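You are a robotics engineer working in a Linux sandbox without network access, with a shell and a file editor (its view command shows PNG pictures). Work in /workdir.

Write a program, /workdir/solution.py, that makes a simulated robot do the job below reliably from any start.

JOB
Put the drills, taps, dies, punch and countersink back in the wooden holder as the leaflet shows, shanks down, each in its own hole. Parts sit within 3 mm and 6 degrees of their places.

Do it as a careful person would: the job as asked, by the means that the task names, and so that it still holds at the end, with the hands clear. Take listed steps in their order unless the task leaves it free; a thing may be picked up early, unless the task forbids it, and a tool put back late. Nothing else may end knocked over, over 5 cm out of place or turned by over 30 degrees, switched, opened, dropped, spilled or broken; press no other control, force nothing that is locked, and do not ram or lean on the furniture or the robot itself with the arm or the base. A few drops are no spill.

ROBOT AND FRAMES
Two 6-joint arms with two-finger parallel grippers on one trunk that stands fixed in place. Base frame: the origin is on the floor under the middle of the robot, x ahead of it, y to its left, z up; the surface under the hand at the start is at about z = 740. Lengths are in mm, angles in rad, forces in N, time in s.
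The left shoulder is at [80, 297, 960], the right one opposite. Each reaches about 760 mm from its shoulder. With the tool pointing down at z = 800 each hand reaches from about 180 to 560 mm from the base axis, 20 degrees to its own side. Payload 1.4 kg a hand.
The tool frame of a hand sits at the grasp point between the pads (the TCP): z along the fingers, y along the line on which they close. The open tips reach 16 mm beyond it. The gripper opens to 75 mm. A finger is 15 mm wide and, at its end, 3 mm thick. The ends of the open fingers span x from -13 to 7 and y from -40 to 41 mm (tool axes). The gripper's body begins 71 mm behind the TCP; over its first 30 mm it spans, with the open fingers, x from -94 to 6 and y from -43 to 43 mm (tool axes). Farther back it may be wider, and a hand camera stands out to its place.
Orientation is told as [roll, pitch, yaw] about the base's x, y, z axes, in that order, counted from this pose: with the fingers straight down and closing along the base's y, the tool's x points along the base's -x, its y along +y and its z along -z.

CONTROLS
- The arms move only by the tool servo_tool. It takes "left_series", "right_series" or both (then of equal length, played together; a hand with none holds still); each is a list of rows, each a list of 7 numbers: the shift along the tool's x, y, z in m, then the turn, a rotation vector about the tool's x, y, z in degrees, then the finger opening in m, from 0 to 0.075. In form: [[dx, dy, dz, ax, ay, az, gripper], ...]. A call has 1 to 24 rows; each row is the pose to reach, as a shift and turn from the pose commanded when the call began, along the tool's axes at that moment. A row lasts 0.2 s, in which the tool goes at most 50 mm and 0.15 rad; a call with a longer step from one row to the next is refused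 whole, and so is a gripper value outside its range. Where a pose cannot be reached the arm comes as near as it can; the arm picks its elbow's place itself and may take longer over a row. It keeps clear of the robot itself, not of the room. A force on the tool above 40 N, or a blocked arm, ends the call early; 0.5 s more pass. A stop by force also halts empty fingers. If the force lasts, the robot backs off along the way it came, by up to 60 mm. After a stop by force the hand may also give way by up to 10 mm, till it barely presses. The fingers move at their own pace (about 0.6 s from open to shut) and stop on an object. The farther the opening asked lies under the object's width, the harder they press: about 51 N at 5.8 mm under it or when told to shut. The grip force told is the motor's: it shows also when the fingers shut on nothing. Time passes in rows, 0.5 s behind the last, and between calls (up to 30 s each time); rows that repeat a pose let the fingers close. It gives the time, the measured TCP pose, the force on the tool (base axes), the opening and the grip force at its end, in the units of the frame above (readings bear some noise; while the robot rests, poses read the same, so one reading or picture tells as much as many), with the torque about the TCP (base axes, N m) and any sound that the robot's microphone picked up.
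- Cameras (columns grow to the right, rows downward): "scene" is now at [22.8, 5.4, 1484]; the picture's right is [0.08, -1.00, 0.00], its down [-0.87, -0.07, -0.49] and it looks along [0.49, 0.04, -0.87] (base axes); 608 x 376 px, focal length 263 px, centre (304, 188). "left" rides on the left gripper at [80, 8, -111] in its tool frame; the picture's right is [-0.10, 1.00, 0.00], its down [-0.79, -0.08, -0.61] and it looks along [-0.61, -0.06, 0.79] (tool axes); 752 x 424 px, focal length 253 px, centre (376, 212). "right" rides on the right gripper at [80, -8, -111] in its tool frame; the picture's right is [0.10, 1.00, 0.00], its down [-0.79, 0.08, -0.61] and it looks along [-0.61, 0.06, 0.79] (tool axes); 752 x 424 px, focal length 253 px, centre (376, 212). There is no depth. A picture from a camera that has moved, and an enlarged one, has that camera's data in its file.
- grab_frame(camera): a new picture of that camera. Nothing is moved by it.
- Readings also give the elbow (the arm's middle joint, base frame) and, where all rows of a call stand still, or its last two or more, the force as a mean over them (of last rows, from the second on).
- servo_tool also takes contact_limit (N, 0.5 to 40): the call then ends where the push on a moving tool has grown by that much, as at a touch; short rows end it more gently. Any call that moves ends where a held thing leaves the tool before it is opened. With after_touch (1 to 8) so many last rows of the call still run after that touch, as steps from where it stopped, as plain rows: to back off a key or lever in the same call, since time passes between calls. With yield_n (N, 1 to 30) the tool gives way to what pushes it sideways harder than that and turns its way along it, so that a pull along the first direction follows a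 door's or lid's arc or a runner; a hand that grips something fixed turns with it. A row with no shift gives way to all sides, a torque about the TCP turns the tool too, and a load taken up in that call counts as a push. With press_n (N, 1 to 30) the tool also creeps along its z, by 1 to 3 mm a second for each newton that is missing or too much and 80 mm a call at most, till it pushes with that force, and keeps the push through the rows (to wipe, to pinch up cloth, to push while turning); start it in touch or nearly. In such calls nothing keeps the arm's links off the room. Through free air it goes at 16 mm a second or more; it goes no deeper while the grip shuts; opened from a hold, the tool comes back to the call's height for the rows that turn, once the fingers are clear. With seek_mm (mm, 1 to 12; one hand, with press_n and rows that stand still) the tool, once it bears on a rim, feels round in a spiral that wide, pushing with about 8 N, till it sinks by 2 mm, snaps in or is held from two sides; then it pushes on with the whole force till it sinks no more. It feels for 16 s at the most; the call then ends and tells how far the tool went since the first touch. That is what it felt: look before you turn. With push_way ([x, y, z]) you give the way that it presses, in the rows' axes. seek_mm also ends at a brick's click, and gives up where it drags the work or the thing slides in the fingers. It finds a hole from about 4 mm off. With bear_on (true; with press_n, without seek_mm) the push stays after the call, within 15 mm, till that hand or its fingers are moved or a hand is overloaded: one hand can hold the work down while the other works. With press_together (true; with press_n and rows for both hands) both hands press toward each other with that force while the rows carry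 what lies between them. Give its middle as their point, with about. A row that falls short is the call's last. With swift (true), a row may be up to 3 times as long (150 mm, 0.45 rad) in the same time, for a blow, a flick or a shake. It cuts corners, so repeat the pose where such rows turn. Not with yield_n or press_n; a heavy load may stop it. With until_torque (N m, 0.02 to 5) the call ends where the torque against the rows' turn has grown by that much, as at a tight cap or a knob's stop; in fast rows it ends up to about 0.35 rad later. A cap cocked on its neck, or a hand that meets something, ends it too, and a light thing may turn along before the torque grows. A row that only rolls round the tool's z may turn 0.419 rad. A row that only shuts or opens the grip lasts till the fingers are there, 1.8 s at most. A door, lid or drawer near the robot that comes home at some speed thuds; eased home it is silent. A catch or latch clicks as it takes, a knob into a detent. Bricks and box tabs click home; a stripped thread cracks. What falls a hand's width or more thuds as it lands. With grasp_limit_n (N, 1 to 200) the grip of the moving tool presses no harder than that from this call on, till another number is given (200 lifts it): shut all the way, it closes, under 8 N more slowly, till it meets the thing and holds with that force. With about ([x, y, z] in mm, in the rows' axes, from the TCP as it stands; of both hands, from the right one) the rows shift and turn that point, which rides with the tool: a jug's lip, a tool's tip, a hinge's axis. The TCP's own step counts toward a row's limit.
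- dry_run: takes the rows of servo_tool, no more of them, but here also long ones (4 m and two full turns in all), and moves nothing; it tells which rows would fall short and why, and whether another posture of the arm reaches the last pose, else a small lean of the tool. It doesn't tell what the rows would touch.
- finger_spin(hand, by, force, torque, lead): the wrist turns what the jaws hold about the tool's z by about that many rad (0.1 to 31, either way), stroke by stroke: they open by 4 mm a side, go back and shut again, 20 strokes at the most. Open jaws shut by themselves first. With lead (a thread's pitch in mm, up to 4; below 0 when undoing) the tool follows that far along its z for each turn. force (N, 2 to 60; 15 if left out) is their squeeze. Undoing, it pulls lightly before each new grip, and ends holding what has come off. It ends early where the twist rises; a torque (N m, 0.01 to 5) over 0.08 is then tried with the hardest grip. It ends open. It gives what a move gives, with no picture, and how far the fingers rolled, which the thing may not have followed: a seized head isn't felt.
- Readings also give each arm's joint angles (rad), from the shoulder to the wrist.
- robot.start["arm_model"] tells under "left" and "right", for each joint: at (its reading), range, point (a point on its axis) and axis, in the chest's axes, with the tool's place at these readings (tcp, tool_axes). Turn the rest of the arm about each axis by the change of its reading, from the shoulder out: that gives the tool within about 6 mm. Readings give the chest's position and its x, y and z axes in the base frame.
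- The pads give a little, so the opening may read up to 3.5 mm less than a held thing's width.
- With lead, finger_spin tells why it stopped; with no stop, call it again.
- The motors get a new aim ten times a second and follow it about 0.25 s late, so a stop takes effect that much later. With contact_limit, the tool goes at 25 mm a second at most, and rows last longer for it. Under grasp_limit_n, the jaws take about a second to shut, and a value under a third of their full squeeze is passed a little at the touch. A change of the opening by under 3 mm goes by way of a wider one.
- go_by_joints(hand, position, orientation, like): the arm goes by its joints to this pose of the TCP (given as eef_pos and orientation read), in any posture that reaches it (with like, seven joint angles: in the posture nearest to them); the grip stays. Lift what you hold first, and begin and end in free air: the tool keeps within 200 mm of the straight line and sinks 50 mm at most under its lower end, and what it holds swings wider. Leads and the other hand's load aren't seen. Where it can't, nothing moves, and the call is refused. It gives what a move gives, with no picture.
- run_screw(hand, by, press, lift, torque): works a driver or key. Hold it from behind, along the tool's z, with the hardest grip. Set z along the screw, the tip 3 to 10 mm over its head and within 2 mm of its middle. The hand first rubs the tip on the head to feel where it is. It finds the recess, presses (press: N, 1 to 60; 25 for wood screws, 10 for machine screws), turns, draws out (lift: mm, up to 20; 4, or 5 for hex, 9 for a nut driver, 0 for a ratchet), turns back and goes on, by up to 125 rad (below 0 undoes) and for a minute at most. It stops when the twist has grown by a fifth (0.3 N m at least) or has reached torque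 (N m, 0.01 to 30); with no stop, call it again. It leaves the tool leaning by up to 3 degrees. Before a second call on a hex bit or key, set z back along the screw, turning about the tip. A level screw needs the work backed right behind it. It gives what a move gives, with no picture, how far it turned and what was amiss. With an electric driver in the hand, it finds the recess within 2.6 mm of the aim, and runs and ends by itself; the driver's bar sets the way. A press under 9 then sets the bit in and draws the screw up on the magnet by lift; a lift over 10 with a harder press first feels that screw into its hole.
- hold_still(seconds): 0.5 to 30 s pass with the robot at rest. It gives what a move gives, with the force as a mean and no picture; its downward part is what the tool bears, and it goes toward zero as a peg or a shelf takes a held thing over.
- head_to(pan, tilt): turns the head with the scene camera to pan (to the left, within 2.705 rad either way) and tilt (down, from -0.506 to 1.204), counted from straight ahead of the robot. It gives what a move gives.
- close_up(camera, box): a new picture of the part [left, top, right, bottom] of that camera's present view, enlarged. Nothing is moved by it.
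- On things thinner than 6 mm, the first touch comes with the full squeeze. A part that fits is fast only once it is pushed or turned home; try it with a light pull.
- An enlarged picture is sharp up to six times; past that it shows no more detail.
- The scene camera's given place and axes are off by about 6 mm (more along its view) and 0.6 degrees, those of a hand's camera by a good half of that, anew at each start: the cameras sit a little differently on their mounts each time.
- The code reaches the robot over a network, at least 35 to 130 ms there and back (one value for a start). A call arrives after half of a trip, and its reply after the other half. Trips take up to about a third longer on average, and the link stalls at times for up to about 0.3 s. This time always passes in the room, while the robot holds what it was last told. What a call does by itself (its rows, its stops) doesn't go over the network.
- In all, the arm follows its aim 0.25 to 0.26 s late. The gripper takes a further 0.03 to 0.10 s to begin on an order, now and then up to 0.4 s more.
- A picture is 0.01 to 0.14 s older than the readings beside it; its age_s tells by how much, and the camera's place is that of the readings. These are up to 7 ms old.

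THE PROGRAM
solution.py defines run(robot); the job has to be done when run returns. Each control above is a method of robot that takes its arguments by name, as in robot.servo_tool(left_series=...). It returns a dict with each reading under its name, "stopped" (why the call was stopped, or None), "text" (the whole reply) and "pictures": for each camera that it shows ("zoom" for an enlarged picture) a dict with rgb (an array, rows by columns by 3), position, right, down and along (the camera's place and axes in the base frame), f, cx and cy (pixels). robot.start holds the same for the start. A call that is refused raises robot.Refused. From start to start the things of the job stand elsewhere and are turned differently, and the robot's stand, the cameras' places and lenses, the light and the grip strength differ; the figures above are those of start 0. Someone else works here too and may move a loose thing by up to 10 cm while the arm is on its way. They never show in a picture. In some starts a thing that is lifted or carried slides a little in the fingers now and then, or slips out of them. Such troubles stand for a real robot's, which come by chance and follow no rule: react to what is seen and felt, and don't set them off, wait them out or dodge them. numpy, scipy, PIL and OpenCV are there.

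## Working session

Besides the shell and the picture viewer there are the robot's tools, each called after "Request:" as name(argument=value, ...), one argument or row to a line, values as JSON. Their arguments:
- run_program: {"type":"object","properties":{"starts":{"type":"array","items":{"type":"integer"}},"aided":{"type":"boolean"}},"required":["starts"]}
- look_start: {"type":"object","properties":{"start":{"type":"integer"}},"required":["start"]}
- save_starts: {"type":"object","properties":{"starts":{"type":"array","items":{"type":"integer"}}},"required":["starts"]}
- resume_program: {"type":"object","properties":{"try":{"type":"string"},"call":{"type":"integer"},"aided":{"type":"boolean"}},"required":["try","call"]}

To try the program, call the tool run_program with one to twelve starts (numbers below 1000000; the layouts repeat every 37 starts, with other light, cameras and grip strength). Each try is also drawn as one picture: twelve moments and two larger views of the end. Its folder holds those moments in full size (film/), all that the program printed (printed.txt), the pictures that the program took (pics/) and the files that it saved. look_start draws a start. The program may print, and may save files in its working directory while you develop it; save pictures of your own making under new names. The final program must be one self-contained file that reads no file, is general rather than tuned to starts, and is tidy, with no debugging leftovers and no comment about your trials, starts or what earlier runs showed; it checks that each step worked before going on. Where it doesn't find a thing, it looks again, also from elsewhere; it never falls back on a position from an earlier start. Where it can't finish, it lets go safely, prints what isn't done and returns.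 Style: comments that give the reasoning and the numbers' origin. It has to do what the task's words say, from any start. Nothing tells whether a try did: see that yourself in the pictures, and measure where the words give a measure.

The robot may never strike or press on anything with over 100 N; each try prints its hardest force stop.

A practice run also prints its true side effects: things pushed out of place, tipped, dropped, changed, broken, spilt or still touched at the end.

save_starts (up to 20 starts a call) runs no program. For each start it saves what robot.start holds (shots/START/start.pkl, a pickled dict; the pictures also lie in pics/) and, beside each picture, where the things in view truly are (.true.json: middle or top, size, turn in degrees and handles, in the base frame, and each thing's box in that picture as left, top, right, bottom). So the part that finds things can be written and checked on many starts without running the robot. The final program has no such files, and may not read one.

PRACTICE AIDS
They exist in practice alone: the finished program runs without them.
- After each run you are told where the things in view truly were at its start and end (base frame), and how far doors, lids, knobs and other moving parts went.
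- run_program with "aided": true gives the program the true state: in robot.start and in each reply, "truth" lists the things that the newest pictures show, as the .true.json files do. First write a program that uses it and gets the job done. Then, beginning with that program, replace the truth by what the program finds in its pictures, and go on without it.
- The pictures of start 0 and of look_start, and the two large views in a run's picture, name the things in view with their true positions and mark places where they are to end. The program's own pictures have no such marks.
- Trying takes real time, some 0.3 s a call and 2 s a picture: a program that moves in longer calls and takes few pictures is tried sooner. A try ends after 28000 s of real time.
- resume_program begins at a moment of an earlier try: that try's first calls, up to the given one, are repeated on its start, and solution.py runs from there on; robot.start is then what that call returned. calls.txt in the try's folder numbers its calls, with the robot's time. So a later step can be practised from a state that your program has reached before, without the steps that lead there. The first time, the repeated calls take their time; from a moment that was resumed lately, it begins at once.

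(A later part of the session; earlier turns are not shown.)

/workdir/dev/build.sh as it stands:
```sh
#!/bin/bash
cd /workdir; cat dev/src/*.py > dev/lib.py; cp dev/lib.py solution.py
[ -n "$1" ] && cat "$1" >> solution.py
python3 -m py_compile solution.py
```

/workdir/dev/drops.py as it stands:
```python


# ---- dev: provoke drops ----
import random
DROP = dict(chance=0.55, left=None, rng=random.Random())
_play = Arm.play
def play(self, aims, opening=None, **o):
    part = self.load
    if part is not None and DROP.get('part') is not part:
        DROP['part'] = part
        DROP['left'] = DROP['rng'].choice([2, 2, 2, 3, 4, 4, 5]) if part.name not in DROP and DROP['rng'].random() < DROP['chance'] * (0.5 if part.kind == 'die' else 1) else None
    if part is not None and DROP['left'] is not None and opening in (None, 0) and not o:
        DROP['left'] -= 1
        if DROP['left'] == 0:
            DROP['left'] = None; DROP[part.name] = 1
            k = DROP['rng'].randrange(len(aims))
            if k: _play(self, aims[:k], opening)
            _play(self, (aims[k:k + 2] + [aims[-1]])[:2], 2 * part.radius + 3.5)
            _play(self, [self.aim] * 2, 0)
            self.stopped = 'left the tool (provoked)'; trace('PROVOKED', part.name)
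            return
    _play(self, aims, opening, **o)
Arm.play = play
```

```bash
cd /workdir/dev; cat src/50_bench.py
```

```text
# ---------------------------------------------------------------------------------------
# The bench: where everything is, kept up to date from pictures
# ---------------------------------------------------------------------------------------

def peaks(poses, scores, count, apart):
    """The best poses, at least `apart` mm from each other, with their scores."""
    scores, found = scores.copy(), []
    for _ in range(count):
        best = np.argmax(scores)
        found.append((scores[best], poses[best]))
        scores[np.linalg.norm(poses[:, :2, 3] - poses[best, :2, 3], axis=1) < apart] = -np.inf
    return found


def poses_round(pose, half, step, yaws=(0.0,), pivot=(0, 0, 0)):
    """Poses shifted on the level by up to `half` and turned by `yaws` (degrees) about pivot."""
    grid = lattice(steps(half, step), steps(half, step), [0], np.radians(yaws))
    return pose @ flat_frames(grid[:, :3] + pivot, grid[:, 3]) @ frame(None, -np.asarray(pivot))


def aim_camera(view, edges, width, turns, rolls=(0.0,), advances=(0.0,)):
    """Turn the view's camera, and shift it toward the edges (base frame), to where they suit."""
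    toward = unit(edges.points.mean(axis=0) - view.eye)
    side = unit(np.cross(toward, view.camera[:3, 1]))
    grid = lattice(turns, turns, rolls, advances)
    moves = np.tile(np.eye(4), (len(grid), 1, 1))
    moves[:, :3, :3] = Rotation.from_rotvec(grid[:, :3] @ [side, np.cross(toward, side), toward]).as_matrix()
    moves[:, :3, 3] = view.eye - moves[:, :3, :3] @ view.eye + grid[:, 3:] * toward
    view.camera = inverse(moves[np.argmax(scan(view, edges, moves, width))]) @ view.camera


def fit_arm(arm, view, models, poses, spread, first, guess):
    """fit_edges() for an arm's error and a step of the last of the things at these poses."""
    def place(values):
        camera = arm.camera(values[:9])
        return [inverse(pose) @ camera for pose in (*poses[:-1], nudged(poses[-1], values[9:]))]

    return fit_edges([(view, edges) for edges in models], place, np.r_[arm.error, np.zeros(6)],
                     np.linalg.inv(spread), first, guess)


class Bench:
    """The base frame is pinned to the holder, which is screwed down: once it is found, each
    picture of it corrects an arm, and the other things are placed from there."""

    def __init__(self, robot):
        self.robot = robot
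        self.arms = [Arm(robot, "left"), Arm(robot, "right")]
        self.parts = make_parts()
        self.holder, self.rack = Holder(self.parts), Rack(self.parts)
        self.leaflet, self.surroundings = Leaflet(), Surroundings()

    def things(self):
        """All whose pose is known."""
        self.surroundings.pose = self.holder.pose
        for part in self.parts:
            if part.place == "rack":
                part.pose = self.rack.pose @ frame(None, part.slot)
        for arm in self.arms:
            if arm.load:
                arm.load.pose = arm.pose() @ arm.hold
        everything = (self.surroundings, self.leaflet, self.holder, self.rack, *self.parts)
        return [thing for thing in everything if thing.pose is not None]

    def seat_of(self, part):
        """The mouth of the part's hole."""
        return carry(self.holder.pose, part.seat)

    def home_of(self, part):
        """Where the part's foot belongs."""
        return self.seat_of(part) - part.depth * UP

    def surface(self, points):
        """The height of what is under the points: the bench, the holder, the rack or a die."""
        heights = np.zeros(points.shape[:-1])
        for thing in (self.holder, self.rack):
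            x, y, _ = np.moveaxis(carry(inverse(thing.pose), points), -1, 0)
            for solid in thing.solids:
                (back, right, _), (ahead, left, top) = solid.low, solid.high
                heights[(x > back) & (x < ahead) & (y > right) & (y < left)] = top
        for die in (part for part in self.parts if part.kind == "die"):
            discs = [self.home_of(die)] + ([] if die.pose is None else [carry(die.pose, die.length * UP)])
            for x, y, z in discs:
                heights[np.hypot(points[..., 0] - x, points[..., 1] - y) < die.radius] = z - BENCH_Z
        return BENCH_Z + heights

    # --- what stands in the way ---

    def in_sight(self, eye, points, but=()):
        """Which points are hidden from the eye by no thing or gripper but those named, nor by
        the trunk."""
        bodies = [(thing.pose, thing.solids, 0.5) for thing in self.things()[1:] if thing not in but]
        bodies.append((np.eye(4), self.arms[0].trunk, 0.0))
        for arm in self.arms:
            if arm not in but:
                own = norm(arm.camera()[:3, 3] - eye) < 30      # a camera's housing is behind it
                bodies.append((arm.pose(), gripper_solids(round(arm.gap))[:11 if own else None], 1.5))
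        free = np.ones(len(points), bool)
        for pose, solids, margin in bodies:
            back = inverse(pose)
            for solid in solids:
                free &= ~solid.hides(carry(back, eye), carry(back, points), margin)
        return free

    def visible(self, view, thing, pose=None, marks=False):
        """The thing's edges that the view should show, in the thing's frame."""
        pose = thing.pose if pose is None else pose
        edges = (thing.marks if marks else thing.edges)(carry(inverse(pose), view.eye))
        edges = edges.only(view.shows(view.project(carry(pose, edges.points))))
        return edges.only(self.in_sight(view.eye, carry(pose, edges.points), [thing]))

    def shown(self, view, thing, pose):
        """The share of the thing's edges that the view should show."""
        whole = thing.edges(carry(inverse(pose), view.eye))
        return self.visible(view, thing, pose).weight.sum() / whole.weight.sum()

    # --- looking ---

    def look(self, arm, at=None, zoom=1):
        """Take a picture with the arm's camera and correct the arm by what it shows."""
        view = arm.picture(at, zoom)
        view.anchors = self.orient(arm, view) or self.orient(arm, view, lost=True)
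        return view

    def orient(self, arm, view, lost=False):
        """Fit the arm's error to the holder and the rack; gives those that were recognised.
        If the arm is lost, the search is wide and goes by the holder alone."""
        view.camera, spread = arm.camera(), arm.spread
        rim = self.holder.outline().placed(self.holder.pose)
        whole = view.shows(view.project(rim.points)).mean() > 0.4
        if lost:
            self.cover_grippers(view)
            spread = spread + FIRST_SPREAD
        if lost and whole:
            aim_camera(view, rim, 9, steps(0.16, 0.02), steps(0.09, 0.03))
        known = [self.holder] if lost or self.rack.pose is None else [self.holder, self.rack]
        seen = [(thing, self.visible(view, thing)) for thing in known]
        seen = [(thing, edges) for thing, edges in seen if len(edges) >= 30]
        if not seen:
            view.camera = arm.camera()
            return []
        anchors, models = zip(*seen)
        both = Edges([edges.placed(thing.pose).rows for thing, edges in seen]).thinned(160)
        if lost:
            # From near by, the search stays under half of the way from one column to the next.
            turns = steps(0.03, 0.01) if whole else steps(20, 2) / norm(both.points.mean(axis=0) - view.eye)
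            aim_camera(view, both, 3.5, turns, steps(0.03, 0.015), steps(30, 10))
        else:
            aim_camera(view, both, 2.5, steps(0.036, 0.006))
        values, spread, shares = fit_arm(
            arm, view, models, [thing.pose for thing in anchors],
            block_diag(spread, self.rack.spread if self.rack in anchors else doubt(0.01)), 6 if lost else 4,
            [inverse(thing.pose) @ view.camera for thing in anchors])
        trace("orient", arm.side, lost, [len(m) for m in models], shares, offset(arm.pose(), arm.pose(values[:9])), values[9:11])
        anchors = [thing for thing, share in zip(anchors, shares) if share > 0.45]
        if anchors:
            arm.error, arm.spread = values[:9], spread[:9, :9]
        if self.rack in anchors:
            self.rack.pose = nudged(self.rack.pose, values[9:])
            self.rack.spread = spread[9:, 9:] + doubt(0.3, yaw=0.002)
        view.camera = arm.camera()
        return anchors

    def cover_grippers(self, view):
        for arm in self.arms:
            own = norm(arm.camera()[:3, 3] - view.eye) < 30
            for corners in gripper_blocks(arm.gap)[:11 if own else None]:
                view.cover(carry(arm.pose(), corners.reshape(-1, 3)))

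    def measure(self, views, thing, pose, spread, first=4, above=-1.0, slack=0.0):
        """Fit a thing, thought to be at pose, to views whose cameras are known, to `slack` mm, leaving out
        what is lower on it than `above`. Gives its new pose and covariance, the share of its visible
        edges that were met (in the worst view), and the share of its edges that are visible."""
        sightings = [(view, self.visible(view, thing, pose)) for view in views]
        sightings = [(view, edges.only(edges.points[:, 2] > above)) for view, edges in sightings]
        sightings = [(view, edges) for view, edges in sightings if len(edges) >= 8]
        if not sightings:
            return pose, spread, 0.0, 0.0
        spread = block_diag(spread, *[np.eye(3) * slack ** 2] * (len(sightings) if slack else 0))

        def place(values):
            shifts = values[6:].reshape(-1, 3) if slack else np.zeros((len(sightings), 3))
            return [inverse(nudged(pose, values[:6])) @ shifted(view.camera, shift)
                    for (view, _), shift in zip(sightings, shifts)]

        step, spread, shares = fit_edges(sightings, place, np.zeros(len(spread)), np.linalg.inv(spread), first)
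        self.shares = shares  # trace
        shown = max(self.shown(view, thing, pose) for view, _ in sightings)
        return nudged(pose, step[:6]), spread[:6, :6], min(shares), shown

    # --- finding ---

    def holder_candidates(self, view):
        """Likely poses of the holder with their scores: within the arms' reach, its front
        toward the robot."""
        grid = lattice(np.arange(250, 751, 8), np.arange(-150, 501, 8), [BENCH_Z], np.radians(steps(72, 4)))
        poses = flat_frames(grid[:, :3], grid[:, 3])
        middle = ((HOLDER_FRONT + HOLDER_BACK) / 2, (HOLDER_LEFT + HOLDER_RIGHT) / 2, 0)
        found = []
        for _, pose in peaks(poses, scan(view, self.holder.outline(), poses, 9), 5, 25):
            near = poses_round(pose, 24, 3, steps(8, 1), middle)
            edges = self.holder.edges(carry(inverse(pose), view.eye)).thinned(200)
            found += peaks(near, scan(view, edges, near, 3.5), 1, 0)
        return found

    def find_leaflet(self, view):
        """It stands behind the holder, about square to it. All views so far count; until they
        show it, it is taken to stand as near as it can."""
        grid = lattice(np.arange(55, 160, 4), np.arange(-220, 20, 4), [0], np.radians(steps(10, 1)))
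        poses = self.holder.pose @ flat_frames(grid[:, :3], grid[:, 3])
        self.leaflet.votes = self.leaflet.votes + scan(view, self.leaflet.edges(None), poses, 5)
        score, pose = peaks(poses, self.leaflet.votes, 1, 0)[0]
        trace("leaflet", score, carry(inverse(self.holder.pose), pose[:3, 3]))
        self.leaflet.pose = pose if score > 0.4 else self.holder.pose @ frame(None, (HOLDER_BACK, -100, 0))

    def find_rack(self, view):
        """Search the bench to the left of the holder, or round the rack's last place."""
        rack, last = self.rack, self.rack.pose
        if last is None:
            poses = poses_round(self.holder.pose @ frame(None, (-50, 190, 0)), 170, 5, steps(90, 3))
        else:
            poses = poses_round(last, 130, 5, steps(45, 3))
        found = []
        for _, rough in peaks(poses, scan(view, rack.marks(None), poses, 4), 4, 12):
            near = poses_round(rough, 6, 1.5, steps(3, 1))
            rough = near[np.argmax(scan(view, rack.marks(None), near, 2))]
            # Its outline looks alike from both ends; the parts in it tell them apart.
            for flip in (0, np.pi)[:2 if last is None else 1]:
                rack.pose = rough @ flat_frame(0, 0, 0, flip)
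                pose, spread, share, shown = self.measure([view], rack, rack.pose, doubt(4, yaw=0.03))
                rack.pose = pose
                standing = [self.measure([view], part, part.pose, doubt(0.7), first=2)[2:]
                            for part in self.things() if getattr(part, "place", None) == "rack"]
                found.append((share + sum(a * b for a, b in standing) / 9, share, shown, pose, spread))
        trace("rack", *[np.array(f[:3]) for f in found])
        _, share, shown, pose, spread = max(found, key=lambda entry: entry[0] * min(entry[2], 0.4))
        good = share > 0.55 and shown > 0.3
        rack.pose, rack.spread = (pose, spread + doubt(1, yaw=0.005)) if good else (last, rack.spread)
        return good

    def free_spots(self, step, margin, but=None):
        """A grid over our part of the bench, without what lies within `margin` of a thing."""
        spots = carry(self.holder.pose, lattice(np.arange(-222, 225, step), np.arange(-485, 400, step), [0]))
        for thing in self.things()[1:]:
            if thing is not but and getattr(thing, "place", "loose") == "loose":
                local = carry(inverse(thing.pose), spots + 2 * UP)
                for solid in thing.solids:
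                    free = (local @ solid.normals.T + solid.levels).max(axis=1) > margin
                    local, spots = local[free], spots[free]
        return spots

    def examine(self, arm, view, part, rough, level):
        """Fit a part, which is off from its rough pose by some `level` mm, to a view.
        Gives the share of its edges that were met (zero if it is not this part), its pose, and
        the arm's error and covariance that go with that."""
        sight = unit(rough[:3, 3] - view.eye)
        side = unit(np.cross(sight, view.camera[:3, 1]))
        shifts = lattice(steps(20, 1), steps(20, 1), steps(20, 4)) @ [side, np.cross(sight, side), sight]
        spread = doubt(level, 1)[:3, :3] + arm.doubt_at(rough[:3, 3])
        costs = np.sum(shifts @ np.linalg.inv(spread) * shifts, axis=1)
        poses, costs = flat_frames(shifts[costs < 12], 0) @ rough, costs[costs < 12]
        marks = self.visible(view, part, rough, marks=True)
        guess = poses[np.argmax(scan(view, marks, poses, 1.5) - 0.012 * costs)]
        shifts = lattice(steps(1.5, 0.5), steps(1.5, 0.5)) @ [side, np.cross(sight, side)]
        poses = flat_frames(shifts, 0) @ guess
        guess = poses[np.argmax(scan(view, marks, poses, 0.6) - 0.02 * np.linalg.norm(shifts, axis=1))]
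        edges = self.visible(view, part, guess)
        shown = self.shown(view, part, guess)
        if shown < 0.3:
            return 0.0, rough, arm.error, arm.spread
        freedom = doubt(level, 1, 0.02, 0.04) if tilt(rough) > 0.5 else doubt(level)
        values, spread, shares = fit_arm(arm, view, [edges], [rough], block_diag(arm.spread, freedom), 2,
                                         [inverse(guess) @ view.camera])
        pose = nudged(rough, values[9:])
        seeming = view.camera @ inverse(arm.camera(values[:9])) @ pose
        trace("examine", part.name, carry(inverse(self.holder.pose), pose[:3, 3]), seeming[:3, 3] - pose[:3, 3], np.array([shares[0], shown]))
        self.seen = seeming  # trace
        return shares[0] * min(1, 2 * shown) * part.looks_right(view, seeming), pose, values[:9], spread[:9, :9]

    def find_standing(self, arm, view):
        """Look for missing dies and the countersink, and check each likely spot enlarged."""
        spots = self.free_spots(3, 4)
        spots = spots[view.shows(view.project(spots)) & (np.linalg.norm(spots - view.eye, axis=1) < 600)]
        poses = flat_frames(spots, bearing(spots - view.eye))       # the eye lies toward their -x
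        missing = [part for part in self.parts if not part.racked and part.place is None and len(spots)]
        likely = []
        for part in missing:
            likely += peaks(poses, scan(view, part.marks(np.array([-600.0, 0, 1000])), poses, 2.5), 5, 15)
        checked = []
        for score, rough in sorted(likely, key=lambda entry: -entry[0]):
            if missing and score > 0.3 and all(norm(rough[:3, 3] - spot) > 14 for spot in checked):
                trace("likely", score, carry(inverse(self.holder.pose), rough[:3, 3]))
                close = arm.picture(rough[:3, 3] + 15 * UP, 6)
                rough = frame(None, rough[:3, 3])
                share, pose, part = max(((*self.examine(arm, close, part, rough, 5)[:2], part) for part in missing),
                                        key=lambda entry: entry[0])
                checked.append((pose if share > 0.6 else rough)[:3, 3])
                if share > 0.6:
                    part.place, part.pose = "loose", pose
                    missing.remove(part)

    def take_stock(self, arm, view):
        """Look in a plain view for all that is missing."""
        self.cover_grippers(view)
        self.find_leaflet(view)
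        if self.rack.pose is None:
            pegs = [part for part in self.parts if part.racked and part.place is None]
            for part in pegs:
                part.place = "rack"
            if not self.find_rack(view):
                for part in pegs:
                    part.place = part.pose = None
        self.find_standing(arm, view)
```

```bash
cd /workdir/dev; cat src/60_moves.py
```

```text
# ---------------------------------------------------------------------------------------
# Planning: how to hold a part, from where to look, and by which way to go
# ---------------------------------------------------------------------------------------

PINCH = np.array([1.5, 0.0, 12.5])      # a part's axis runs through here, between the tips
FINGER_END = np.array([(6.0, 0.0, 16.0), (-6.0, 0.0, 16.0)])    # the two corners of a tip
PICK_ROOM, RELEASE_ROOM = 15.0, 8.0     # how much wider than the part the fingers open
ARMS_APART = 25.0
FULL_SCORE = 17.0


def grip_heights(part):
    """How high over the part's foot the fingers may end: over the holder when it is home, and
    on the part's thickest stretch. A low die is only started into its pocket."""
    if part.kind == "die":
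        return [min(0.4 * part.length, 6.0)]
    highest = {"drill": part.length - 24, "tap": part.length - 18, "punch": 48, "countersink": 31}[part.kind]
    return np.unique([min(highest, part.depth + 14), highest])[::-1]


def grip_height(hold):
    """How high over the foot of a part, held at `hold`, the fingers end."""
    return carry(inverse(hold), FINGER_END)[:, 2].min()


def nominal_hold(lean, height, beyond=None):
    """The pose in the tool's frame of a part that stands upright when the hand has that lean.
    The tips reach `beyond` its axis if that is given."""
    axes, way = hand_axes(0, lean), np.sign(lean)
    ends = FINGER_END @ axes.T
    ahead = (axes @ PINCH)[0] if beyond is None else way * ((way * ends[:, 0]).max() - beyond)
    return inverse(frame(axes, (-ahead, 0, height - ends[:, 2].min())))


def holds_for(part, start, goal):
    """The holds to be tried for taking the part from one pose to another, each with its cost."""
    if not lies(start):
        # At 30 degrees the hand's camera sees the foot well and the body clears the pegs.
        return [(abs(lean - 30) / 10, nominal_hold(lean, height))
                for lean in (30, 40, 20, 50, 55, 10, 60, 0) for height in grip_heights(part)]
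    # Between lying and upright the hand turns by 90 degrees, and it can lean by 33 one way and by
    # 60 the other before its body or its camera meets the bench. To lay a peg down again, any
    # lean will do. A low grip is near a long drill's centre of mass.
    leans = (90, -90, 110, -110, 70, -70, 130, -130, 145, -145) if goal is None or lies(goal) else (57, 49)
    heights = [*grip_heights(part)[::-1], 20, 2] + [part.length - 10] * (part.kind in ("drill", "tap"))
    return [(abs(abs(lean) - abs(leans[0])) / 15 + rank, nominal_hold(lean, height, min(part.radius_at(height + 9), 7)))
            for lean in leans for rank, height in enumerate(heights)]


def centred(hold):
    """The hold once the closing jaws have drawn the part into their middle plane."""
    grip = grip_height(hold) + 4
    along = unit(hold[:3, 2] * [1, 0, 1])
    return frame(turn(np.cross(hold[:3, 2], along)) @ hold[:3, :3], carry(hold, grip * UP) * [1, 0, 1] - grip * along)


def holding(hold, pose):
    """The tool's pose that puts a part, held at `hold`, along the z of `pose`, with the jaws
    closing along its y."""
    along = hold[:3, 2]
    forward = unit(np.cross((0, 1, 0), along))
    axes = pose[:3, :3] @ [forward, np.cross(along, forward), along]
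    return frame(axes, pose[:3, 3] - axes @ hold[:3, 3])


class Obstacles:
    """The things as they stand now, but for some. Slim parts count as points against the
    gripper's solids, and the large things as solids against its skin."""

    def __init__(self, bench, but=(), home=()):
        """The parts `home` count as put back, and so does one that has gone missing, as it may
        have fallen into its hole."""
        self.large = [(inverse(thing.pose), thing.solids) for thing in bench.things() if not isinstance(thing, Part)]
        skins = [part.skin + bench.home_of(part) if part in home or part.pose is None else carry(part.pose, part.skin)
                 for part in bench.parts if part not in but and (part.place or part.last is not None)]
        self.points = np.vstack([np.zeros((0, 3)), *skins])

    def clearance(self, arm, pose, angles, opening, enough, laden=False):
        """The least distance of the arm from them (with its load if laden), up to `enough`."""
        bodies = [(pose, gripper_solids(round(opening)), gripper_skin(round(opening)))]
        if laden and arm.load:
            bodies.append((pose @ arm.hold, arm.load.solids, arm.load.skin))
        links = arm.balls(angles)[0][2:LINK_BALLS]
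        least = min(arm.off_trunk(angles, opening, enough), cdist(links, self.points).min(initial=np.inf) - LINK_RADIUS)
        for back, solids in self.large:
            for solid in solids:
                least = min(least, solid.clearance(carry(back, links), LINK_RADIUS + enough) - LINK_RADIUS)
        for body, own_solids, skin in bodies:
            for solids, points in [(own_solids, carry(inverse(body), self.points)),
                                   *((solids, carry(back @ body, skin)) for back, solids in self.large)]:
                least = min(least, *(solid.clearance(points, enough) for solid in solids))
        return least


class Planner:
    def __init__(self, bench):
        self.bench = bench

    def other(self, arm):
        return next(other for other in self.bench.arms if other is not arm)

    def apart(self, arm, angles, others=None):
        """The distance of the arm at these angles from the other one, in any of its postures."""
        other = self.other(arm)
        centres, radii = arm.balls(angles)
        balls = [other.balls(posture) for posture in others or [other.angles]]
        return min((cdist(centres, far) - radii[:, None] - far_radii).min() for far, far_radii in balls)

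    # --- grips ---

    def stance(self, arm, part, hold, rest, opening, obstacles):
        """How the arm can best put the part on the axis of the pose `rest` or take it from there,
        going straight down and up. Gives a score, which is negative if it cannot, and that pose
        spun for holding()."""
        foot = rest[:3, 3]
        if lies(rest):
            level = facing(foot[None], rest[:3, 2], foot - np.sign(hold[0, 2]) * UP)[0]
            spins, dislike = steps(30, 15), 0.2
        else:
            level = facing(foot[None], rest[:3, 2], arm.base)[0]
            spins, dislike = steps(70, 10), 0.05
        best = (-1.0, level)
        for spin in sorted(spins, key=abs):
            spun = level @ flat_frame(0, 0, 0, np.radians(spin))
            lowest = holding(hold, spun)
            # At a die or a lying peg the lower tip is meant to come down on the surface.
            spared = 6 + opening / 2 * abs(lowest[2, 1]) if part.kind == "die" or lies(rest) else 0
            ceiling = score = FULL_SCORE - dislike * abs(spin)
            angles = None
            for lift in (spared, 25, 70):
                if score <= best[0]:
                    break
                pose = shifted(lowest, lift * UP)
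                angles, room = arm.angles_for(pose, angles)
                clear = obstacles.clearance(arm, pose, angles, opening, 9) if room > 0.03 else 0
                # Room of 9 mm and 0.2 rad is all that the errors of a move can use up.
                score = min(score, ceiling - 9 + clear - 20 * max(0.2 - room, 0) if clear > 2.5 else -1)
                if any(solid.hides((pose @ arm.mount)[:3, 3], foot[None], 8)[0] for solid in arm.trunk):
                    score = min(score, 0.5)
            if score > best[0]:
                best = (score, spun)
        return best

    def grip(self, part, start, goal, home=(), least=-30.0):
        """The best arm, pose of its tool and opening to take the part from the pose `start` to `goal`
        (or just up), with the parts `home` put back. None if there is none that scores over `least`."""
        obstacles, width = Obstacles(self.bench, [part], home), 2 * part.radius
        best = (least, None)
        arms = sorted(self.bench.arms, key=lambda arm: norm(start[:3, 3] - arm.base))
        for room, arm in product((PICK_ROOM, RELEASE_ROOM), arms):
            # An arm that reaches far across leaves the other one no room to watch.
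            crossing = max(0, -start[1, 3] * np.sign(arm.base[1]) - 40) / 30
            for cost, hold in holds_for(part, start, goal):
                cost += crossing + 1.5 * (PICK_ROOM - room)
                needed = max(best[0] + cost, 0)
                if needed >= FULL_SCORE:
                    continue
                score, spun = self.stance(arm, part, hold, start, width + room, obstacles)
                if score > needed and goal is not None:
                    score = min(score, self.stance(arm, part, hold, goal, width + RELEASE_ROOM, obstacles)[0])
                if score > needed:
                    best = (score - cost, (arm, holding(hold, spun), width + room))
        return best[1]

    def layouts(self, part, like):
        """Poses in which the part can be put on the bench, well clear of its edge and all else,
        lying if it lies in the pose `like`: the nearest to that first."""
        bench, room = self.bench, part.length / 2 if lies(like) else part.radius
        spots = bench.free_spots(25, max(room + 12, 45), but=part)
        ahead, aside, _ = carry(inverse(bench.holder.pose), spots).T
        spots = spots[(ahead > room - 205) & (ahead < 30) & (np.abs(aside + 110) < 360 - room)]
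        for spot in sorted(spots, key=lambda spot: norm(spot - like[:3, 3]))[::2]:
            rests = lying(bench, part, spot[None], np.arange(8) * np.pi / 4) if lies(like) else (spot[None], UP)
            yield from facing(*rests, spot + (-1, 0, 1000))

    def staging(self, part, home=()):
        """A grip that takes the part to a pose on the bench from which it can be put back with
        ease once the parts `home` are, and that pose. None if there is none."""
        goal = frame(None, self.bench.home_of(part))
        if self.grip(part, part.pose, None):
            for rest in self.layouts(part, part.pose):
                grip = self.grip(part, rest, goal, home, least=10) and self.grip(part, part.pose, rest)
                if grip:
                    return grip, rest
        return None

    # --- looking ---

    def viewpoint(self, arm, points, distance, slant, across=None):
        """A pose from which the arm's camera sees the points, as nearly as can be from that
        distance and that many degrees off the vertical, and not along the heading `across`."""
        target, obstacles = points.mean(axis=0), Obstacles(self.bench)
        options = lattice(distance * np.array([1, 1.2, 1.45]), (15, 30, 45, 55, 65), steps(45, 15))
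        costs = options[:, 0] / 80 + np.abs(options[:, 1] - slant) / 15 + np.abs(options[:, 2]) / 25
        for far, slant, swing in options[np.argsort(costs)]:
            heading = arm.heading_to(target) + swing
            eye = target - far * hand_axes(heading, slant)[:, 2]
            axes = hand_axes(heading, slant - 20)       # the fingers begin 28 degrees off the tool's z
            pose = frame(axes, eye - axes @ arm.mount[:3, 3])
            angles, room = arm.angles_for(pose)
            # That high, the fingers also clear the tallest drill if it has not been found yet.
            if (room > 0.1 and pose[2, 3] > BENCH_Z + 140 and self.apart(arm, angles) > ARMS_APART + 15
                    and self.sees(arm, pose, points, across)
                    and obstacles.clearance(arm, pose, angles, 60, 25) >= 25):
                return pose
        return None

    def sees(self, arm, pose, points, across=None):
        """Whether the arm's camera, with the tool at pose, has the points in clear view. To add
        to a view along the heading `across`, it has to look from the side, and not too steeply."""
        eye = (pose @ arm.mount)[:3, 3]
        sight = points.mean(axis=0) - eye
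        x, y, z = unit(sight) @ pose[:3, :3]
        aside = across is None or abs(np.sin(bearing(sight) - np.radians(across))) > 0.6 and sight[2] > -0.8 * norm(sight)
        return (aside and norm(sight) < 470 and 0.15 < -x / z < 0.48 and abs(y / z) < 0.5
                and self.bench.in_sight(eye, points, [arm, self.other(arm).load]).all())

    # --- ways ---

    @staticmethod
    def raised(arm, pose, level):
        """Straight above the pose, as near to that height as the arm reaches."""
        lifts = np.arange(max(level - pose[2, 3], 0), 0, -12)
        return next((higher for higher in (shifted(pose, lift * UP) for lift in lifts)
                     if arm.angles_for(higher)[1] > 0.02), pose)

    def route(self, arm, goal, opening, shy):
        """Corners of a way to goal: straight up, across, and straight down; also the postures
        along it. It keeps off the other arm if shy. None if there is no way."""
        start, obstacles = arm.pose(), Obstacles(self.bench, [arm.load])
        least = min(ARMS_APART / 2, self.apart(arm, arm.angles) - 8) if shy else -np.inf

        for margin, rise, pull in lattice((16, 8, 3), np.arange(0, 200, 24), (0, 60, -60, 130)):
            level = min(start[2, 3], goal[2, 3]) + rise
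            first, last = self.raised(arm, start, level), self.raised(arm, goal, level)
            # The shortest turn may pass a stop of the wrist, so the way is laid out by the joints.
            ends = arm.angles_for(first, arm.angles)[0], arm.angles_for(last)[0]
            corners = [first, *(arm.pose_at(angles) for angles in np.linspace(*ends, 5)[1:-1]), last]
            for corner, height in zip(corners[1:-1], np.linspace(first[2, 3], last[2, 3], 5)[1:]):
                corner[:3, 3] += pull * unit((arm.base - corner[:3, 3]) * [1, 1, 0])
                corner[2, 3] = max(height, level)
            # Straight above a grip or a viewpoint there is no less room than at it.
            legs = [(pose, False) for pose in poses_along([start, first], 40)]
            legs += [(pose, True) for pose in (first, *poses_along(corners, 16))]
            legs += [(pose, False) for pose in poses_along([last, goal], 40)]
            postures = [arm.angles]
            for pose, across in legs:
                angles, room = arm.angles_for(pose, postures[-1])
                if (room < 0 or self.apart(arm, angles) < least
                        or across and obstacles.clearance(arm, pose, angles, opening, margin, True) < margin):
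                    break
                postures.append(angles)
            else:
                return corners, postures
        return None

    def try_travel(self, arm, goal, opening=None, onward=(), shy=False):
        """Take the tool to goal; False if there is no way. Unless this arm is shy, an idle other
        arm makes way, also for the poses `onward`."""
        opening = arm.opening if opening is None else opening
        widest, shy = max(opening, arm.gap), shy or self.other(arm).load is not None
        route = self.route(arm, goal, widest, shy)
        if route and not shy:
            postures = route[1] + [arm.angles_for(pose, route[1][-1])[0] for pose in onward]
            if min(self.apart(arm, angles) for angles in postures) < ARMS_APART:
                self.make_way(self.other(arm), postures)
                route = self.route(arm, goal, widest, shy=True)
        if route:
            self.follow(arm, route[0], goal, opening)
        return bool(route)

    def travel(self, arm, goal, opening=None, onward=()):
        if not self.try_travel(arm, goal, opening, onward):
            raise Setback("there is no free way")

    def follow(self, arm, corners, goal, opening):
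        """Each leg is a move of its own, so that no corner is cut."""
        if corners[0][2, 3] - arm.pose()[2, 3] > 3:
            self.move(arm, corners[0])
        self.move(arm, *corners[1:], opening=opening)
        if corners[-1][2, 3] - goal[2, 3] > 3:
            self.move(arm, goal)

    def make_way(self, arm, postures=None):
        """Draw the arm back to its own side, clear of the other arm, or of those postures of it."""
        obstacles = Obstacles(self.bench)
        for height, reach, swing in lattice((220, 170), (270, 220), (-15, 5, 25, 50)):
            heading = swing * np.sign(arm.base[1])
            spot = arm.base + turn([0, 0, np.radians(heading)]) @ (reach, 0, 0)
            goal = frame(hand_axes(heading, 5), (*spot[:2], BENCH_Z + height))
            angles, room = arm.angles_for(goal)
            if (room > 0 and self.apart(arm, angles, postures) > ARMS_APART + 10
                    and obstacles.clearance(arm, goal, angles, arm.gap, 16) >= 16):
                route = self.route(arm, goal, arm.gap, shy=True)
                if route:
                    return self.follow(arm, route[0], goal, arm.opening)

    @staticmethod
    def move(arm, *targets, **options):
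        if not arm.move(*targets, **options):
            raise Setback(f"the {arm.side} arm was stopped: {arm.stopped}")
```

```bash
cd /workdir/dev; cat harness.py drops.py > /tmp/h.py; ./build.sh /tmp/h.py; cat tr.sh
```

```text
#!/bin/bash
# tr.sh RUN [from-pattern]: compact trace
grep -v "^ " /workdir/runs/$1*/trace.txt | sed -n "/${2:-grip}/,\$p" | grep -v "orient" | cut -c1-${3:-110}
```

Request:
run_program(
  starts=[9,10],
  aided=true,
)

```text
start 9: the program ran to its end; ended at 559 s after 650 calls; force stops 0; side effects: none; picture: runs/025_start9/film.png
truly, at the start (base frame, mm): smallest twist drill middle [453.0, 226.0, 782.0], turned -120.0 degrees; smallest thread tap middle [398.0, 306.0, 773.0], turned -80.0 degrees; small twist drill middle [377.0, 270.0, 784.0], turned -40.0 degrees; small thread tap middle [474.0, 263.0, 780.0], turned 0.0 degrees; large twist drill middle [512.0, 241.0, 789.0], turned 40.0 degrees; large thread tap middle [492.0, 205.0, 782.0], turned 80.0 degrees; largest twist drill middle [359.0, 328.0, 798.0], turned 120.0 degrees; largest thread tap middle [415.0, 248.0, 785.0], turned 160.0 degrees; red dot punch middle [436.0, 285.0, 789.0], turned -160.0 degrees; gold countersink middle [270.0, 115.0, 767.0], turned -53.0 degrees; smallest thread die middle [350.0, 96.0, 744.0], turned 47.0 degrees; small thread die middle [287.0, -126.0, 745.0], turned -143.0 degrees; large thread die middle [492.0, -165.0, 747.0], turned -46.0 degrees; largest thread die middle [328.0, 18.0, 749.0], turned 24.0 degrees; white wash rack middle [426.0, 266.0, 752.0], turned -120.0 degrees; door lever middle [89.0, 522.0, 1021.0], turned to -0.0 degrees (shut 0.0, open 40.0)
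truly, at the end (base frame, mm): smallest twist drill middle [492.0, 134.0, 785.0], turned -128.0 degrees; smallest thread tap middle [450.0, 133.0, 776.0], turned -102.0 degrees; small twist drill middle [492.0, 88.0, 787.0], turned -60.0 degrees; small thread tap middle [450.0, 87.0, 783.0], turned -20.0 degrees; large twist drill middle [492.0, 35.0, 792.0], turned 16.0 degrees; large thread tap middle [450.0, 36.0, 785.0], turned 62.0 degrees; largest twist drill middle [492.0, -22.0, 802.0], turned 78.0 degrees; largest thread tap middle [450.0, -22.0, 788.0], turned 37.0 degrees; red dot punch middle [492.0, -76.0, 792.0], turned -177.0 degrees; gold countersink middle [450.0, -76.0, 775.0], turned -6.0 degrees; smallest thread die middle [403.0, 133.0, 759.0], turned 25.0 degrees; small thread die middle [403.0, 88.0, 760.0], turned -163.0 degrees; large thread die middle [402.0, 36.0, 762.0], turned -28.0 degrees; largest thread die middle [402.0, -23.0, 764.0], turned 27.0 degrees; white wash rack middle [427.0, 271.0, 752.0], turned -118.0 degrees; pin link middle [295.0, -378.0, 760.0], turned -83.0 degrees
truly, parts that move: door lever turns from 0 (shut) to 40 (open) degrees: -0 at the start, -0 to -0 on the way, -0 at the end
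calls 650 clock 559 real 538 seated 14 setbacks 6 lost 4

start 10: the program ran to its end; ended at 1542 s after 1306 calls; force stops 15, the hardest at 47 N; side effects: taps drill16 on the floor; picture: runs/025_start10/film.png
truly, at the start (base frame, mm): smallest twist drill middle [490.0, 190.0, 782.0], turned -119.0 degrees; smallest thread tap middle [433.0, 269.0, 773.0], turned -79.0 degrees; small twist drill middle [413.0, 232.0, 784.0], turned -39.0 degrees; small thread tap middle [510.0, 226.0, 780.0], turned 1.0 degrees; large twist drill middle [549.0, 205.0, 789.0], turned 41.0 degrees; large thread tap middle [528.0, 168.0, 782.0], turned 81.0 degrees; largest twist drill middle [395.0, 291.0, 798.0], turned 121.0 degrees; largest thread tap middle [451.0, 211.0, 785.0], turned 161.0 degrees; red dot punch middle [472.0, 248.0, 789.0], turned -159.0 degrees; gold countersink middle [628.0, -48.0, 767.0], turned -61.0 degrees; smallest thread die middle [425.0, 35.0, 744.0], turned -6.0 degrees; small thread die middle [395.0, -187.0, 745.0], turned 49.0 degrees; large thread die middle [527.0, -194.0, 747.0], turned -105.0 degrees; largest thread die middle [399.0, -328.0, 749.0], turned -11.0 degrees; white wash rack middle [462.0, 229.0, 752.0], turned -119.0 degrees; door lever middle [189.0, 472.0, 1021.0], turned to -0.0 degrees (shut 0.0, open 40.0)
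truly, at the end (base frame, mm): smallest twist drill middle [592.0, 84.0, 785.0], turned -127.0 degrees; smallest thread tap middle [550.0, 84.0, 776.0], turned -98.0 degrees; small twist drill middle [413.0, 117.0, 744.0], turned -176.0 degrees; small thread tap middle [550.0, 38.0, 783.0], turned -18.0 degrees; large twist drill middle [592.0, -14.0, 792.0], turned 33.0 degrees; large thread tap middle [550.0, -14.0, 785.0], turned 73.0 degrees; largest twist drill middle [379.0, 355.0, 7.0], turned 89.0 degrees; largest thread tap middle [550.0, -72.0, 788.0], turned 136.0 degrees; red dot punch middle [592.0, -126.0, 792.0], turned -178.0 degrees; gold countersink middle [550.0, -126.0, 775.0], turned -46.0 degrees; smallest thread die middle [503.0, 84.0, 759.0], turned 33.0 degrees; small thread die middle [503.0, 38.0, 760.0], turned 68.0 degrees; large thread die middle [502.0, -14.0, 762.0], turned -86.0 degrees; largest thread die middle [502.0, -71.0, 764.0], turned 11.0 degrees; white wash rack middle [461.0, 229.0, 752.0], turned -119.0 degrees; pin link middle [395.0, -428.0, 760.0], turned -83.0 degrees
truly, parts that move: door lever turns from 0 (shut) to 40 (open) degrees: -0 at the start, -0 to -0 on the way, -0 at the end
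calls 1306 clock 1542 real 1732 seated 12 setbacks 72 lost 10
```

```bash
cd /workdir/dev; grep -E "PROVOKED|LOST|SETBACK|settle|staging|set down|STOPPED|TEXT" ../runs/025_start9/trace.txt | cut -c1-130 | grep -v "settle.*0\.[0-9]*$" | head -40; echo; grep -E "PROVOKED|LOST|SETBACK|staging|set down|STOPPED|TEXT" ../runs/025_start10/trace.txt | cut -c1-150 | head -70
```

```text
#135 PROVOKED 6.8 mm drill
#135 SETBACK the left arm was stopped: left the tool (provoked)
#136 LOST 6.8 mm drill [-1.86 27.18 56.96] 0
#227 PROVOKED M16 tap
#227 SETBACK the left arm was stopped: left the tool (provoked)
#228 LOST M16 tap [-34.48 113.34 61.72] 0
#246 staging M16 tap [-147 -185 7.66]
#261 set down M16 tap [-0.49 -1.35 -0.92]
#303 SETBACK the rack is not where it was
#311 SETBACK the rack is not where it was
#414 settle M8 tap [-0.23 0.08 0.77] 1.04
#427 PROVOKED countersink
#427 SETBACK the left arm was stopped: left the tool (provoked)
#428 LOST countersink [-181.11 -20.13 80.44] 0
#572 settle M10 die [0.96 0.36 -0.19] 1.07
#593 PROVOKED M8 die
#593 SETBACK the left arm was stopped: left the tool (provoked)
#594 LOST M8 die [-106.45 -38.37 127.42] 0
#604 settle M8 die [-54.17 -35.45 -14.55] 1.86
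#648 settle M8 die [0.86 -0.3 -0.26] 1

#22 staging countersink [28 -335 27]
#36 set down countersink [2.83 1.72 0.11]
#50 TEXT 50 heard: thud, thud
#50 PROVOKED 14 mm drill
#50 SETBACK the left arm was stopped: left the tool (provoked)
#51 LOST 14 mm drill [-158.22 205.53 59.99] 0
#70 SETBACK there is no free way
#72 SETBACK there is no free way
#72 SETBACK there is no free way
#74 SETBACK there is no free way
#74 SETBACK there is no free way
#76 SETBACK there is no free way
#76 SETBACK there is no free way
#78 SETBACK there is no free way
#78 SETBACK there is no free way
#80 SETBACK there is no free way
#80 SETBACK there is no free way
#103 PROVOKED 10.2 mm drill
#103 SETBACK the left arm was stopped: left the tool (provoked)
#104 LOST 10.2 mm drill [41.95 -97.76 30.27] 0
#113 staging 10.2 mm drill [-147 40 5.1]
#121 SETBACK the 10.2 mm drill is not where it was
#133 staging 10.2 mm drill [-147 -160 5.1]
#141 SETBACK the 10.2 mm drill is not where it was
#154 SETBACK the 10.2 mm drill is not where it was
#166 staging 10.2 mm drill [-147 -160 5.1]
#181 SETBACK the fingers do not come to rest at the 10.2 mm drill
#182 staging 10.2 mm drill [-147 65 5.1]
#200 SETBACK the fingers do not come to rest at the 10.2 mm drill
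#204 staging 10.2 mm drill [-147 65 5.1]
#208 SETBACK the 10.2 mm drill is not where it was
#218 staging 10.2 mm drill [-147 -135 5.1]
#226 SETBACK the 10.2 mm drill is not where it was
#243 PROVOKED 8.5 mm drill
#243 SETBACK the left arm was stopped: left the tool (provoked)
#244 LOST 8.5 mm drill [17.11 -27.56 61.01] 0
#256 staging 8.5 mm drill [-147 40 4.25]
#259 SETBACK a move of the left arm was refused: row 2 steps farther than a row can; nothing moved
#261 staging 8.5 mm drill [-147 40 4.25]
#270 SETBACK the 8.5 mm drill is not where it was
#286 staging 8.5 mm drill [-147 40 4.25]
#289 SETBACK a move of the left arm was refused: row 2 steps farther than a row can; nothing moved
#291 staging 8.5 mm drill [-147 40 4.25]
#306 STOPPED 306 stopped in row 5 (left hand): the held thing left the tool; the commanded pose is now the measured one
#306 SETBACK the left arm was stopped: stopped in row 5 (left hand): the held thing left the tool; the commanded pose is now the measured one
#307 LOST 8.5 mm drill [-111.55 63.18 13.21] 0
#321 SETBACK the 8.5 mm drill is not where it was
#339 SETBACK the 8.5 mm drill is not where it was
#353 SETBACK the 8.5 mm drill is not where it was
#406 SETBACK a move of the left arm was refused: row 2 steps farther than a row can; nothing moved
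#491 PROVOKED M12 tap
#491 SETBACK the left arm was stopped: left the tool (provoked)
#492 LOST M12 tap [2.08 -98.49 39.58] 0
#662 PROVOKED M12 die
#662 SETBACK the right arm was stopped: left the tool (provoked)
#663 LOST M12 die [-46.08 -96.03 45.56] 0
#724 PROVOKED M8 die
#724 SETBACK the left arm was stopped: left the tool (provoked)
#725 LOST M8 die [-123.28 -48.87 55.81] 0
#749 SETBACK the fingers do not come to rest at the M8 die
#770 SETBACK the M8 die cannot be put in as it is held
#772 SETBACK the M8 die cannot be put in as it is held
#774 SETBACK2 there is no place to put the M8 die down
#774 SETBACK the M8 die cannot be put in as it is held
#775 SETBACK the M8 die cannot be put in as it is held
#776 SETBACK2 there is no place to put the M8 die down
#776 SETBACK the M8 die cannot be put in as it is held
#777 SETBACK the M8 die cannot be put in as it is held
#778 SETBACK2 there is no place to put the M8 die down
#778 SETBACK the M8 die cannot be put in as it is held
```

```bash
cd /workdir/dev; sed -n '/#50 TEXT/,/#135 /p' ../runs/025_start10/trace.txt | grep -v "^ " | cut -c1-170 | head -120
```

```text
#50 TEXT 50 heard: thud, thud
#50 PROVOKED 14 mm drill
#50 SETBACK the left arm was stopped: left the tool (provoked)
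#51 LOST 14 mm drill [-158.22 205.53 59.99] 0
#55 orient left False [645 160] [0.93 0.96] [0.98 0.28 0.37 -0.01 -0 0] [0 -0.1]
#56 orient right False [198 186] [0.93 0.99] [1.64 0.26 0.87 -0.01 0 0] [0.14 -0.6]
#57 orient left False [65] [0.85] [-0.05 -0.24 0.14 0 -0 0] [0.01 0.41]
#58 orient right False [119] [1] [0.19 0.71 0.01 -0 -0 -0] [-0.13 -0.13]
#58 refine [-173 274 4] 90 -180 [0.37 0.44 1 0.21]
#58 refine [-174 272 5] 92 2 [0.32 0.1 1 -0.45]
#60 orient right False [44] [1] [0.03 0.03 -0.01 -0 0 -0] [-0.07 0.07]
#60 refine [-190 372 52] 0 -49 [0.34 0.42 1 0]
#61 orient left False [57] [0.94] [0.16 -0.02 -0.08 -0 0 -0] [-0.01 0.19]
#62 orient right False [126] [1] [0.15 0.18 -0.17 -0 0 0] [0.09 -0.17]
#62 refine [20 274 4] 90 -180 [0.11 0.47 1 -0.37]
#62 refine [20 274 4] 90 0 [0.17 0.75 0.98 0.19]
#64 orient right False [101] [1] [0 0.17 0.02 -0 -0 -0] [-0.05 -0.08]
#64 refine [-206 319 9] 98 -105 [0.32 0.04 1 -0.45]
#64 refine [-206 317 7] 87 75 [0.08 0.02 1 0.62]
#66 orient right False [70] [0.99] [-0.02 0.01 -0.04 -0 -0 -0] [-0.01 0.12]
#66 refine [-255 373 12] 91 -97 [0.04 0.71 1 0.11]
#66 refine [-257 364 9] 90 83 [0.02 0.57 1 -0.15]
#66 refine [8 274 4] 90 -180 [0.13 0.51 0.89 -0.14]
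#66 refine [6 274 5] 90 0 [0.14 0.74 0.98 0.1]
#67 orient left False [73] [0.94] [0.07 0.02 0.02 -0 0 -0] [-0.02 0.04]
#68 orient right False [146] [0.99] [0.07 0.09 -0.01 -0 0 0] [-0.05 -0.17]
#68 refine [-38 273 5] 90 -180 [0.01 0.65 0.9 0.68]
#68 refine [-39 273 4] 89 0 [0.06 0.38 0.92 -0.55]
#68 refine [-190 373 55] 0 -42 [0.45 0.42 1 0]
#70 orient right False [57] [1] [-0.03 0.02 -0.01 -0 -0 -0] [0.06 0.04]
#70 refine [-264 299 61] 0 -78 [0.08 0.06 0.97 0]
#70 settle 14 mm drill [-232.39 528.92 -6.39] 0.14
#70 grip 14 mm drill [left 55 29]
#70 SETBACK there is no free way
#72 grip 14 mm drill [left 55 29]
#72 SETBACK there is no free way
#72 grip 14 mm drill [left 55 29]
#72 SETBACK there is no free way
#74 grip 14 mm drill [left 55 29]
#74 SETBACK there is no free way
#74 grip 14 mm drill [left 55 29]
#74 SETBACK there is no free way
#76 grip 14 mm drill [left 55 29]
#76 SETBACK there is no free way
#76 grip 14 mm drill [left 55 29]
#76 SETBACK there is no free way
#78 grip 14 mm drill [left 55 29]
#78 SETBACK there is no free way
#78 grip 14 mm drill [left 55 29]
#78 SETBACK there is no free way
#80 grip 14 mm drill [left 55 29]
#80 SETBACK there is no free way
#80 grip 14 mm drill [left 55 29]
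#80 SETBACK there is no free way
#82 grip 10.2 mm drill [left 40 25.2]
#84 orient left False [541 34] [0.88 0.99] [0.28 -2.22 -1.57 0.01 0 -0.01] [0.34 -0.04]
#85 orient left False [156 34] [0.88 0.87] [0.08 -0.32 -0.7 -0 0 -0] [0.2 0.01]
#88 orient left False [135 34] [0.77 0.9] [-0.27 0.51 1.01 0 0 0] [-0.15 -0.21]
#88 pick miss [-0.21 -0.65 -1.03] [-0.19 -0.11 0.17]
#89 gap 10.2 mm drill 8.8
#93 orient left False [280] [0.97] [2 2.34 -2.62 0 0 -0] [-0 -0]
#95 orient right False [687 194] [0.87 0.85] [2.2 -1.77 0.66 0.01 -0 0] [0.27 -0.38]
#96 orient right False [377] [0.9] [0.3 0.24 -0.04 -0 0 0] [-0 0]
#97 orient left False [227] [0.97] [0.42 0.39 -0.19 0 -0 0] [-0 -0]
#97 load [0.97 0.96] [1.1 -0.64 -10.7] [-0.01 -0.08]
#99 orient right False [373] [0.91] [0.02 0.09 -0.09 -0 -0 0] [-0 -0]
#100 orient left False [214] [0.96] [0.34 0.37 0.18 -0 -0 0] [-0 -0]
#100 load [0.95 0.94] [0.1 -0.03 0] [0.02 0.01]
#100 hover miss [3.55 -0.46 6.07]
#103 PROVOKED 10.2 mm drill
#103 SETBACK the left arm was stopped: left the tool (provoked)
#104 LOST 10.2 mm drill [41.95 -97.76 30.27] 0
#108 orient right False [690 192] [0.93 0.94] [-1.16 -0.99 0.3 -0 0 -0] [0.05 -0.32]
#109 orient left False [551] [0.93] [0.67 0.43 -0.93 -0 0 0] [-0 -0]
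#110 orient right False [469] [0.97] [0.33 0.26 -0.35 -0 -0 0] [-0 0]
#111 orient left False [203] [1] [-0.19 -0.27 -0.08 0 -0 0] [0 0]
#111 refine [99 -78 4] 91 91 [0.75 0.61 1 -1.98]
#111 refine [102 -79 2] 88 -90 [0.7 0.8 1 2]
#112 orient right False [479] [0.97] [-0.03 0.1 -0.14 -0 -0 -0] [-0 -0]
#113 orient left False [216] [1] [-0.05 -0.1 0 0 -0 0] [0 0]
#113 refine [86 -70 17] 67 -113 [0.54 0.32 1 1.29]
#113 refine [88 -70 16] 113 66 [0.42 0.18 1 -1.39]
#113 settle 10.2 mm drill [60.35 63.56 -7.08] 88.38
#113 grip 10.2 mm drill None
#113 staging 10.2 mm drill [-147 40 5.1]
#117 orient right False [318] [0.71] [-0.61 3.3 1.2 -0 0 0] [-0 -0]
#118 orient right False [82] [0.55] [0.03 0.02 -0.24 -0 0 -0] [-0 0]
#118 examine 10.2 mm drill [95.51 -30.47 1.4] [-0.02 0.03 -0] [0.52 0.71]
#118 gold 0.03
#121 orient right False [53] [0.24] [-1.31 -0.07 -2 -0 0 0] [0 0]
#121 orient right True [53] [0.85] [0.91 -0.4 -0.5 0.01 -0.01 -0] [0 0]
#121 examine 10.2 mm drill [93.49 -30.12 1.22] [-0.36 0.21 -0.47] [0.38 0.54]
#121 gold 0.1
#121 SETBACK the 10.2 mm drill is not where it was
#128 orient left False [495] [0.96] [-0.15 0.31 0.83 -0 0 -0] [-0 -0]
#129 orient right False [647 199] [0.95 0.9] [-0.86 -2.45 -0.32 -0 0.01 -0] [0.27 -0.31]
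#130 orient left False [164] [0.97] [-0.2 -0.16 -0.02 0 -0 0] [0 0]
#131 orient right False [354 49] [0.99 1] [-0.03 0.34 -0.04 -0 -0 0] [-0.3 -0.72]
#131 refine [93 -32 4] 93 -86 [0.72 0.84 0.62 2.59]
#131 refine [90 -28 7] 92 89 [0.76 0.53 0.6 -2.98]
#131 refine [90 -28 7] 92 89 [0.76 0.53 0.6 -2.98]
#131 refine [93 -32 4] 93 -86 [0.72 0.84 0.62 2.59]
#132 orient left False [159] [0.97] [-0.03 -0.03 0.02 0 -0 0] [-0 0]
#133 orient right False [355 64] [0.99 0.97] [-0.1 0.12 -0.03 -0 -0 -0] [-0.18 -0.34]
#133 refine [75 -22 23] 63 -117 [0.55 0.15 0.97 1.3]
#133 refine [76 -20 21] 116 64 [0.38 0.29 0.83 -1.01]
#133 refine [77 -18 20] 63 -118 [0.48 0.41 0.56 1]
#133 refine [75 -23 23] 115 65 [0.39 0.18 0.84 -1.22]
#133 refine [71 -44 26] 56 133 [0.66 0.53 0.7 -1.43]
#133 refine [73 -44 26] 120 -53 [0.5 0.29 0.85 1.61]
#133 settle 10.2 mm drill [48.1 110.6 -2.34] 92.66
#133 grip 10.2 mm drill None
#133 staging 10.2 mm drill [-147 -160 5.1]
#136 orient left False [628] [0.47] [1.64 3.22 -0.3 0.01 0.01 0.02] [-0 0]
#137 orient left False [539] [0.45] [-0.19 -0.26 -0.26 0 0 -0] [0 -0]
#137 orient left True [511] [0.13] [-11.3 -27.22 8.19 -0.11 -0.1 -0.04] [0 0]
#137 examine 10.2 mm drill [90.85 16.77 4.03] [0 0.35 -0.04] [0.95 1]
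#137 gold 0.11
#139 orient left False [376] [0.07] [1.29 0.47 -1.08 0.01 -0.01 -0] [-0 0]
#139 orient left True [186] [0.28] [43.9 38.6 -4.6 0.05 -0.08 0.07] [-0 -0]
```

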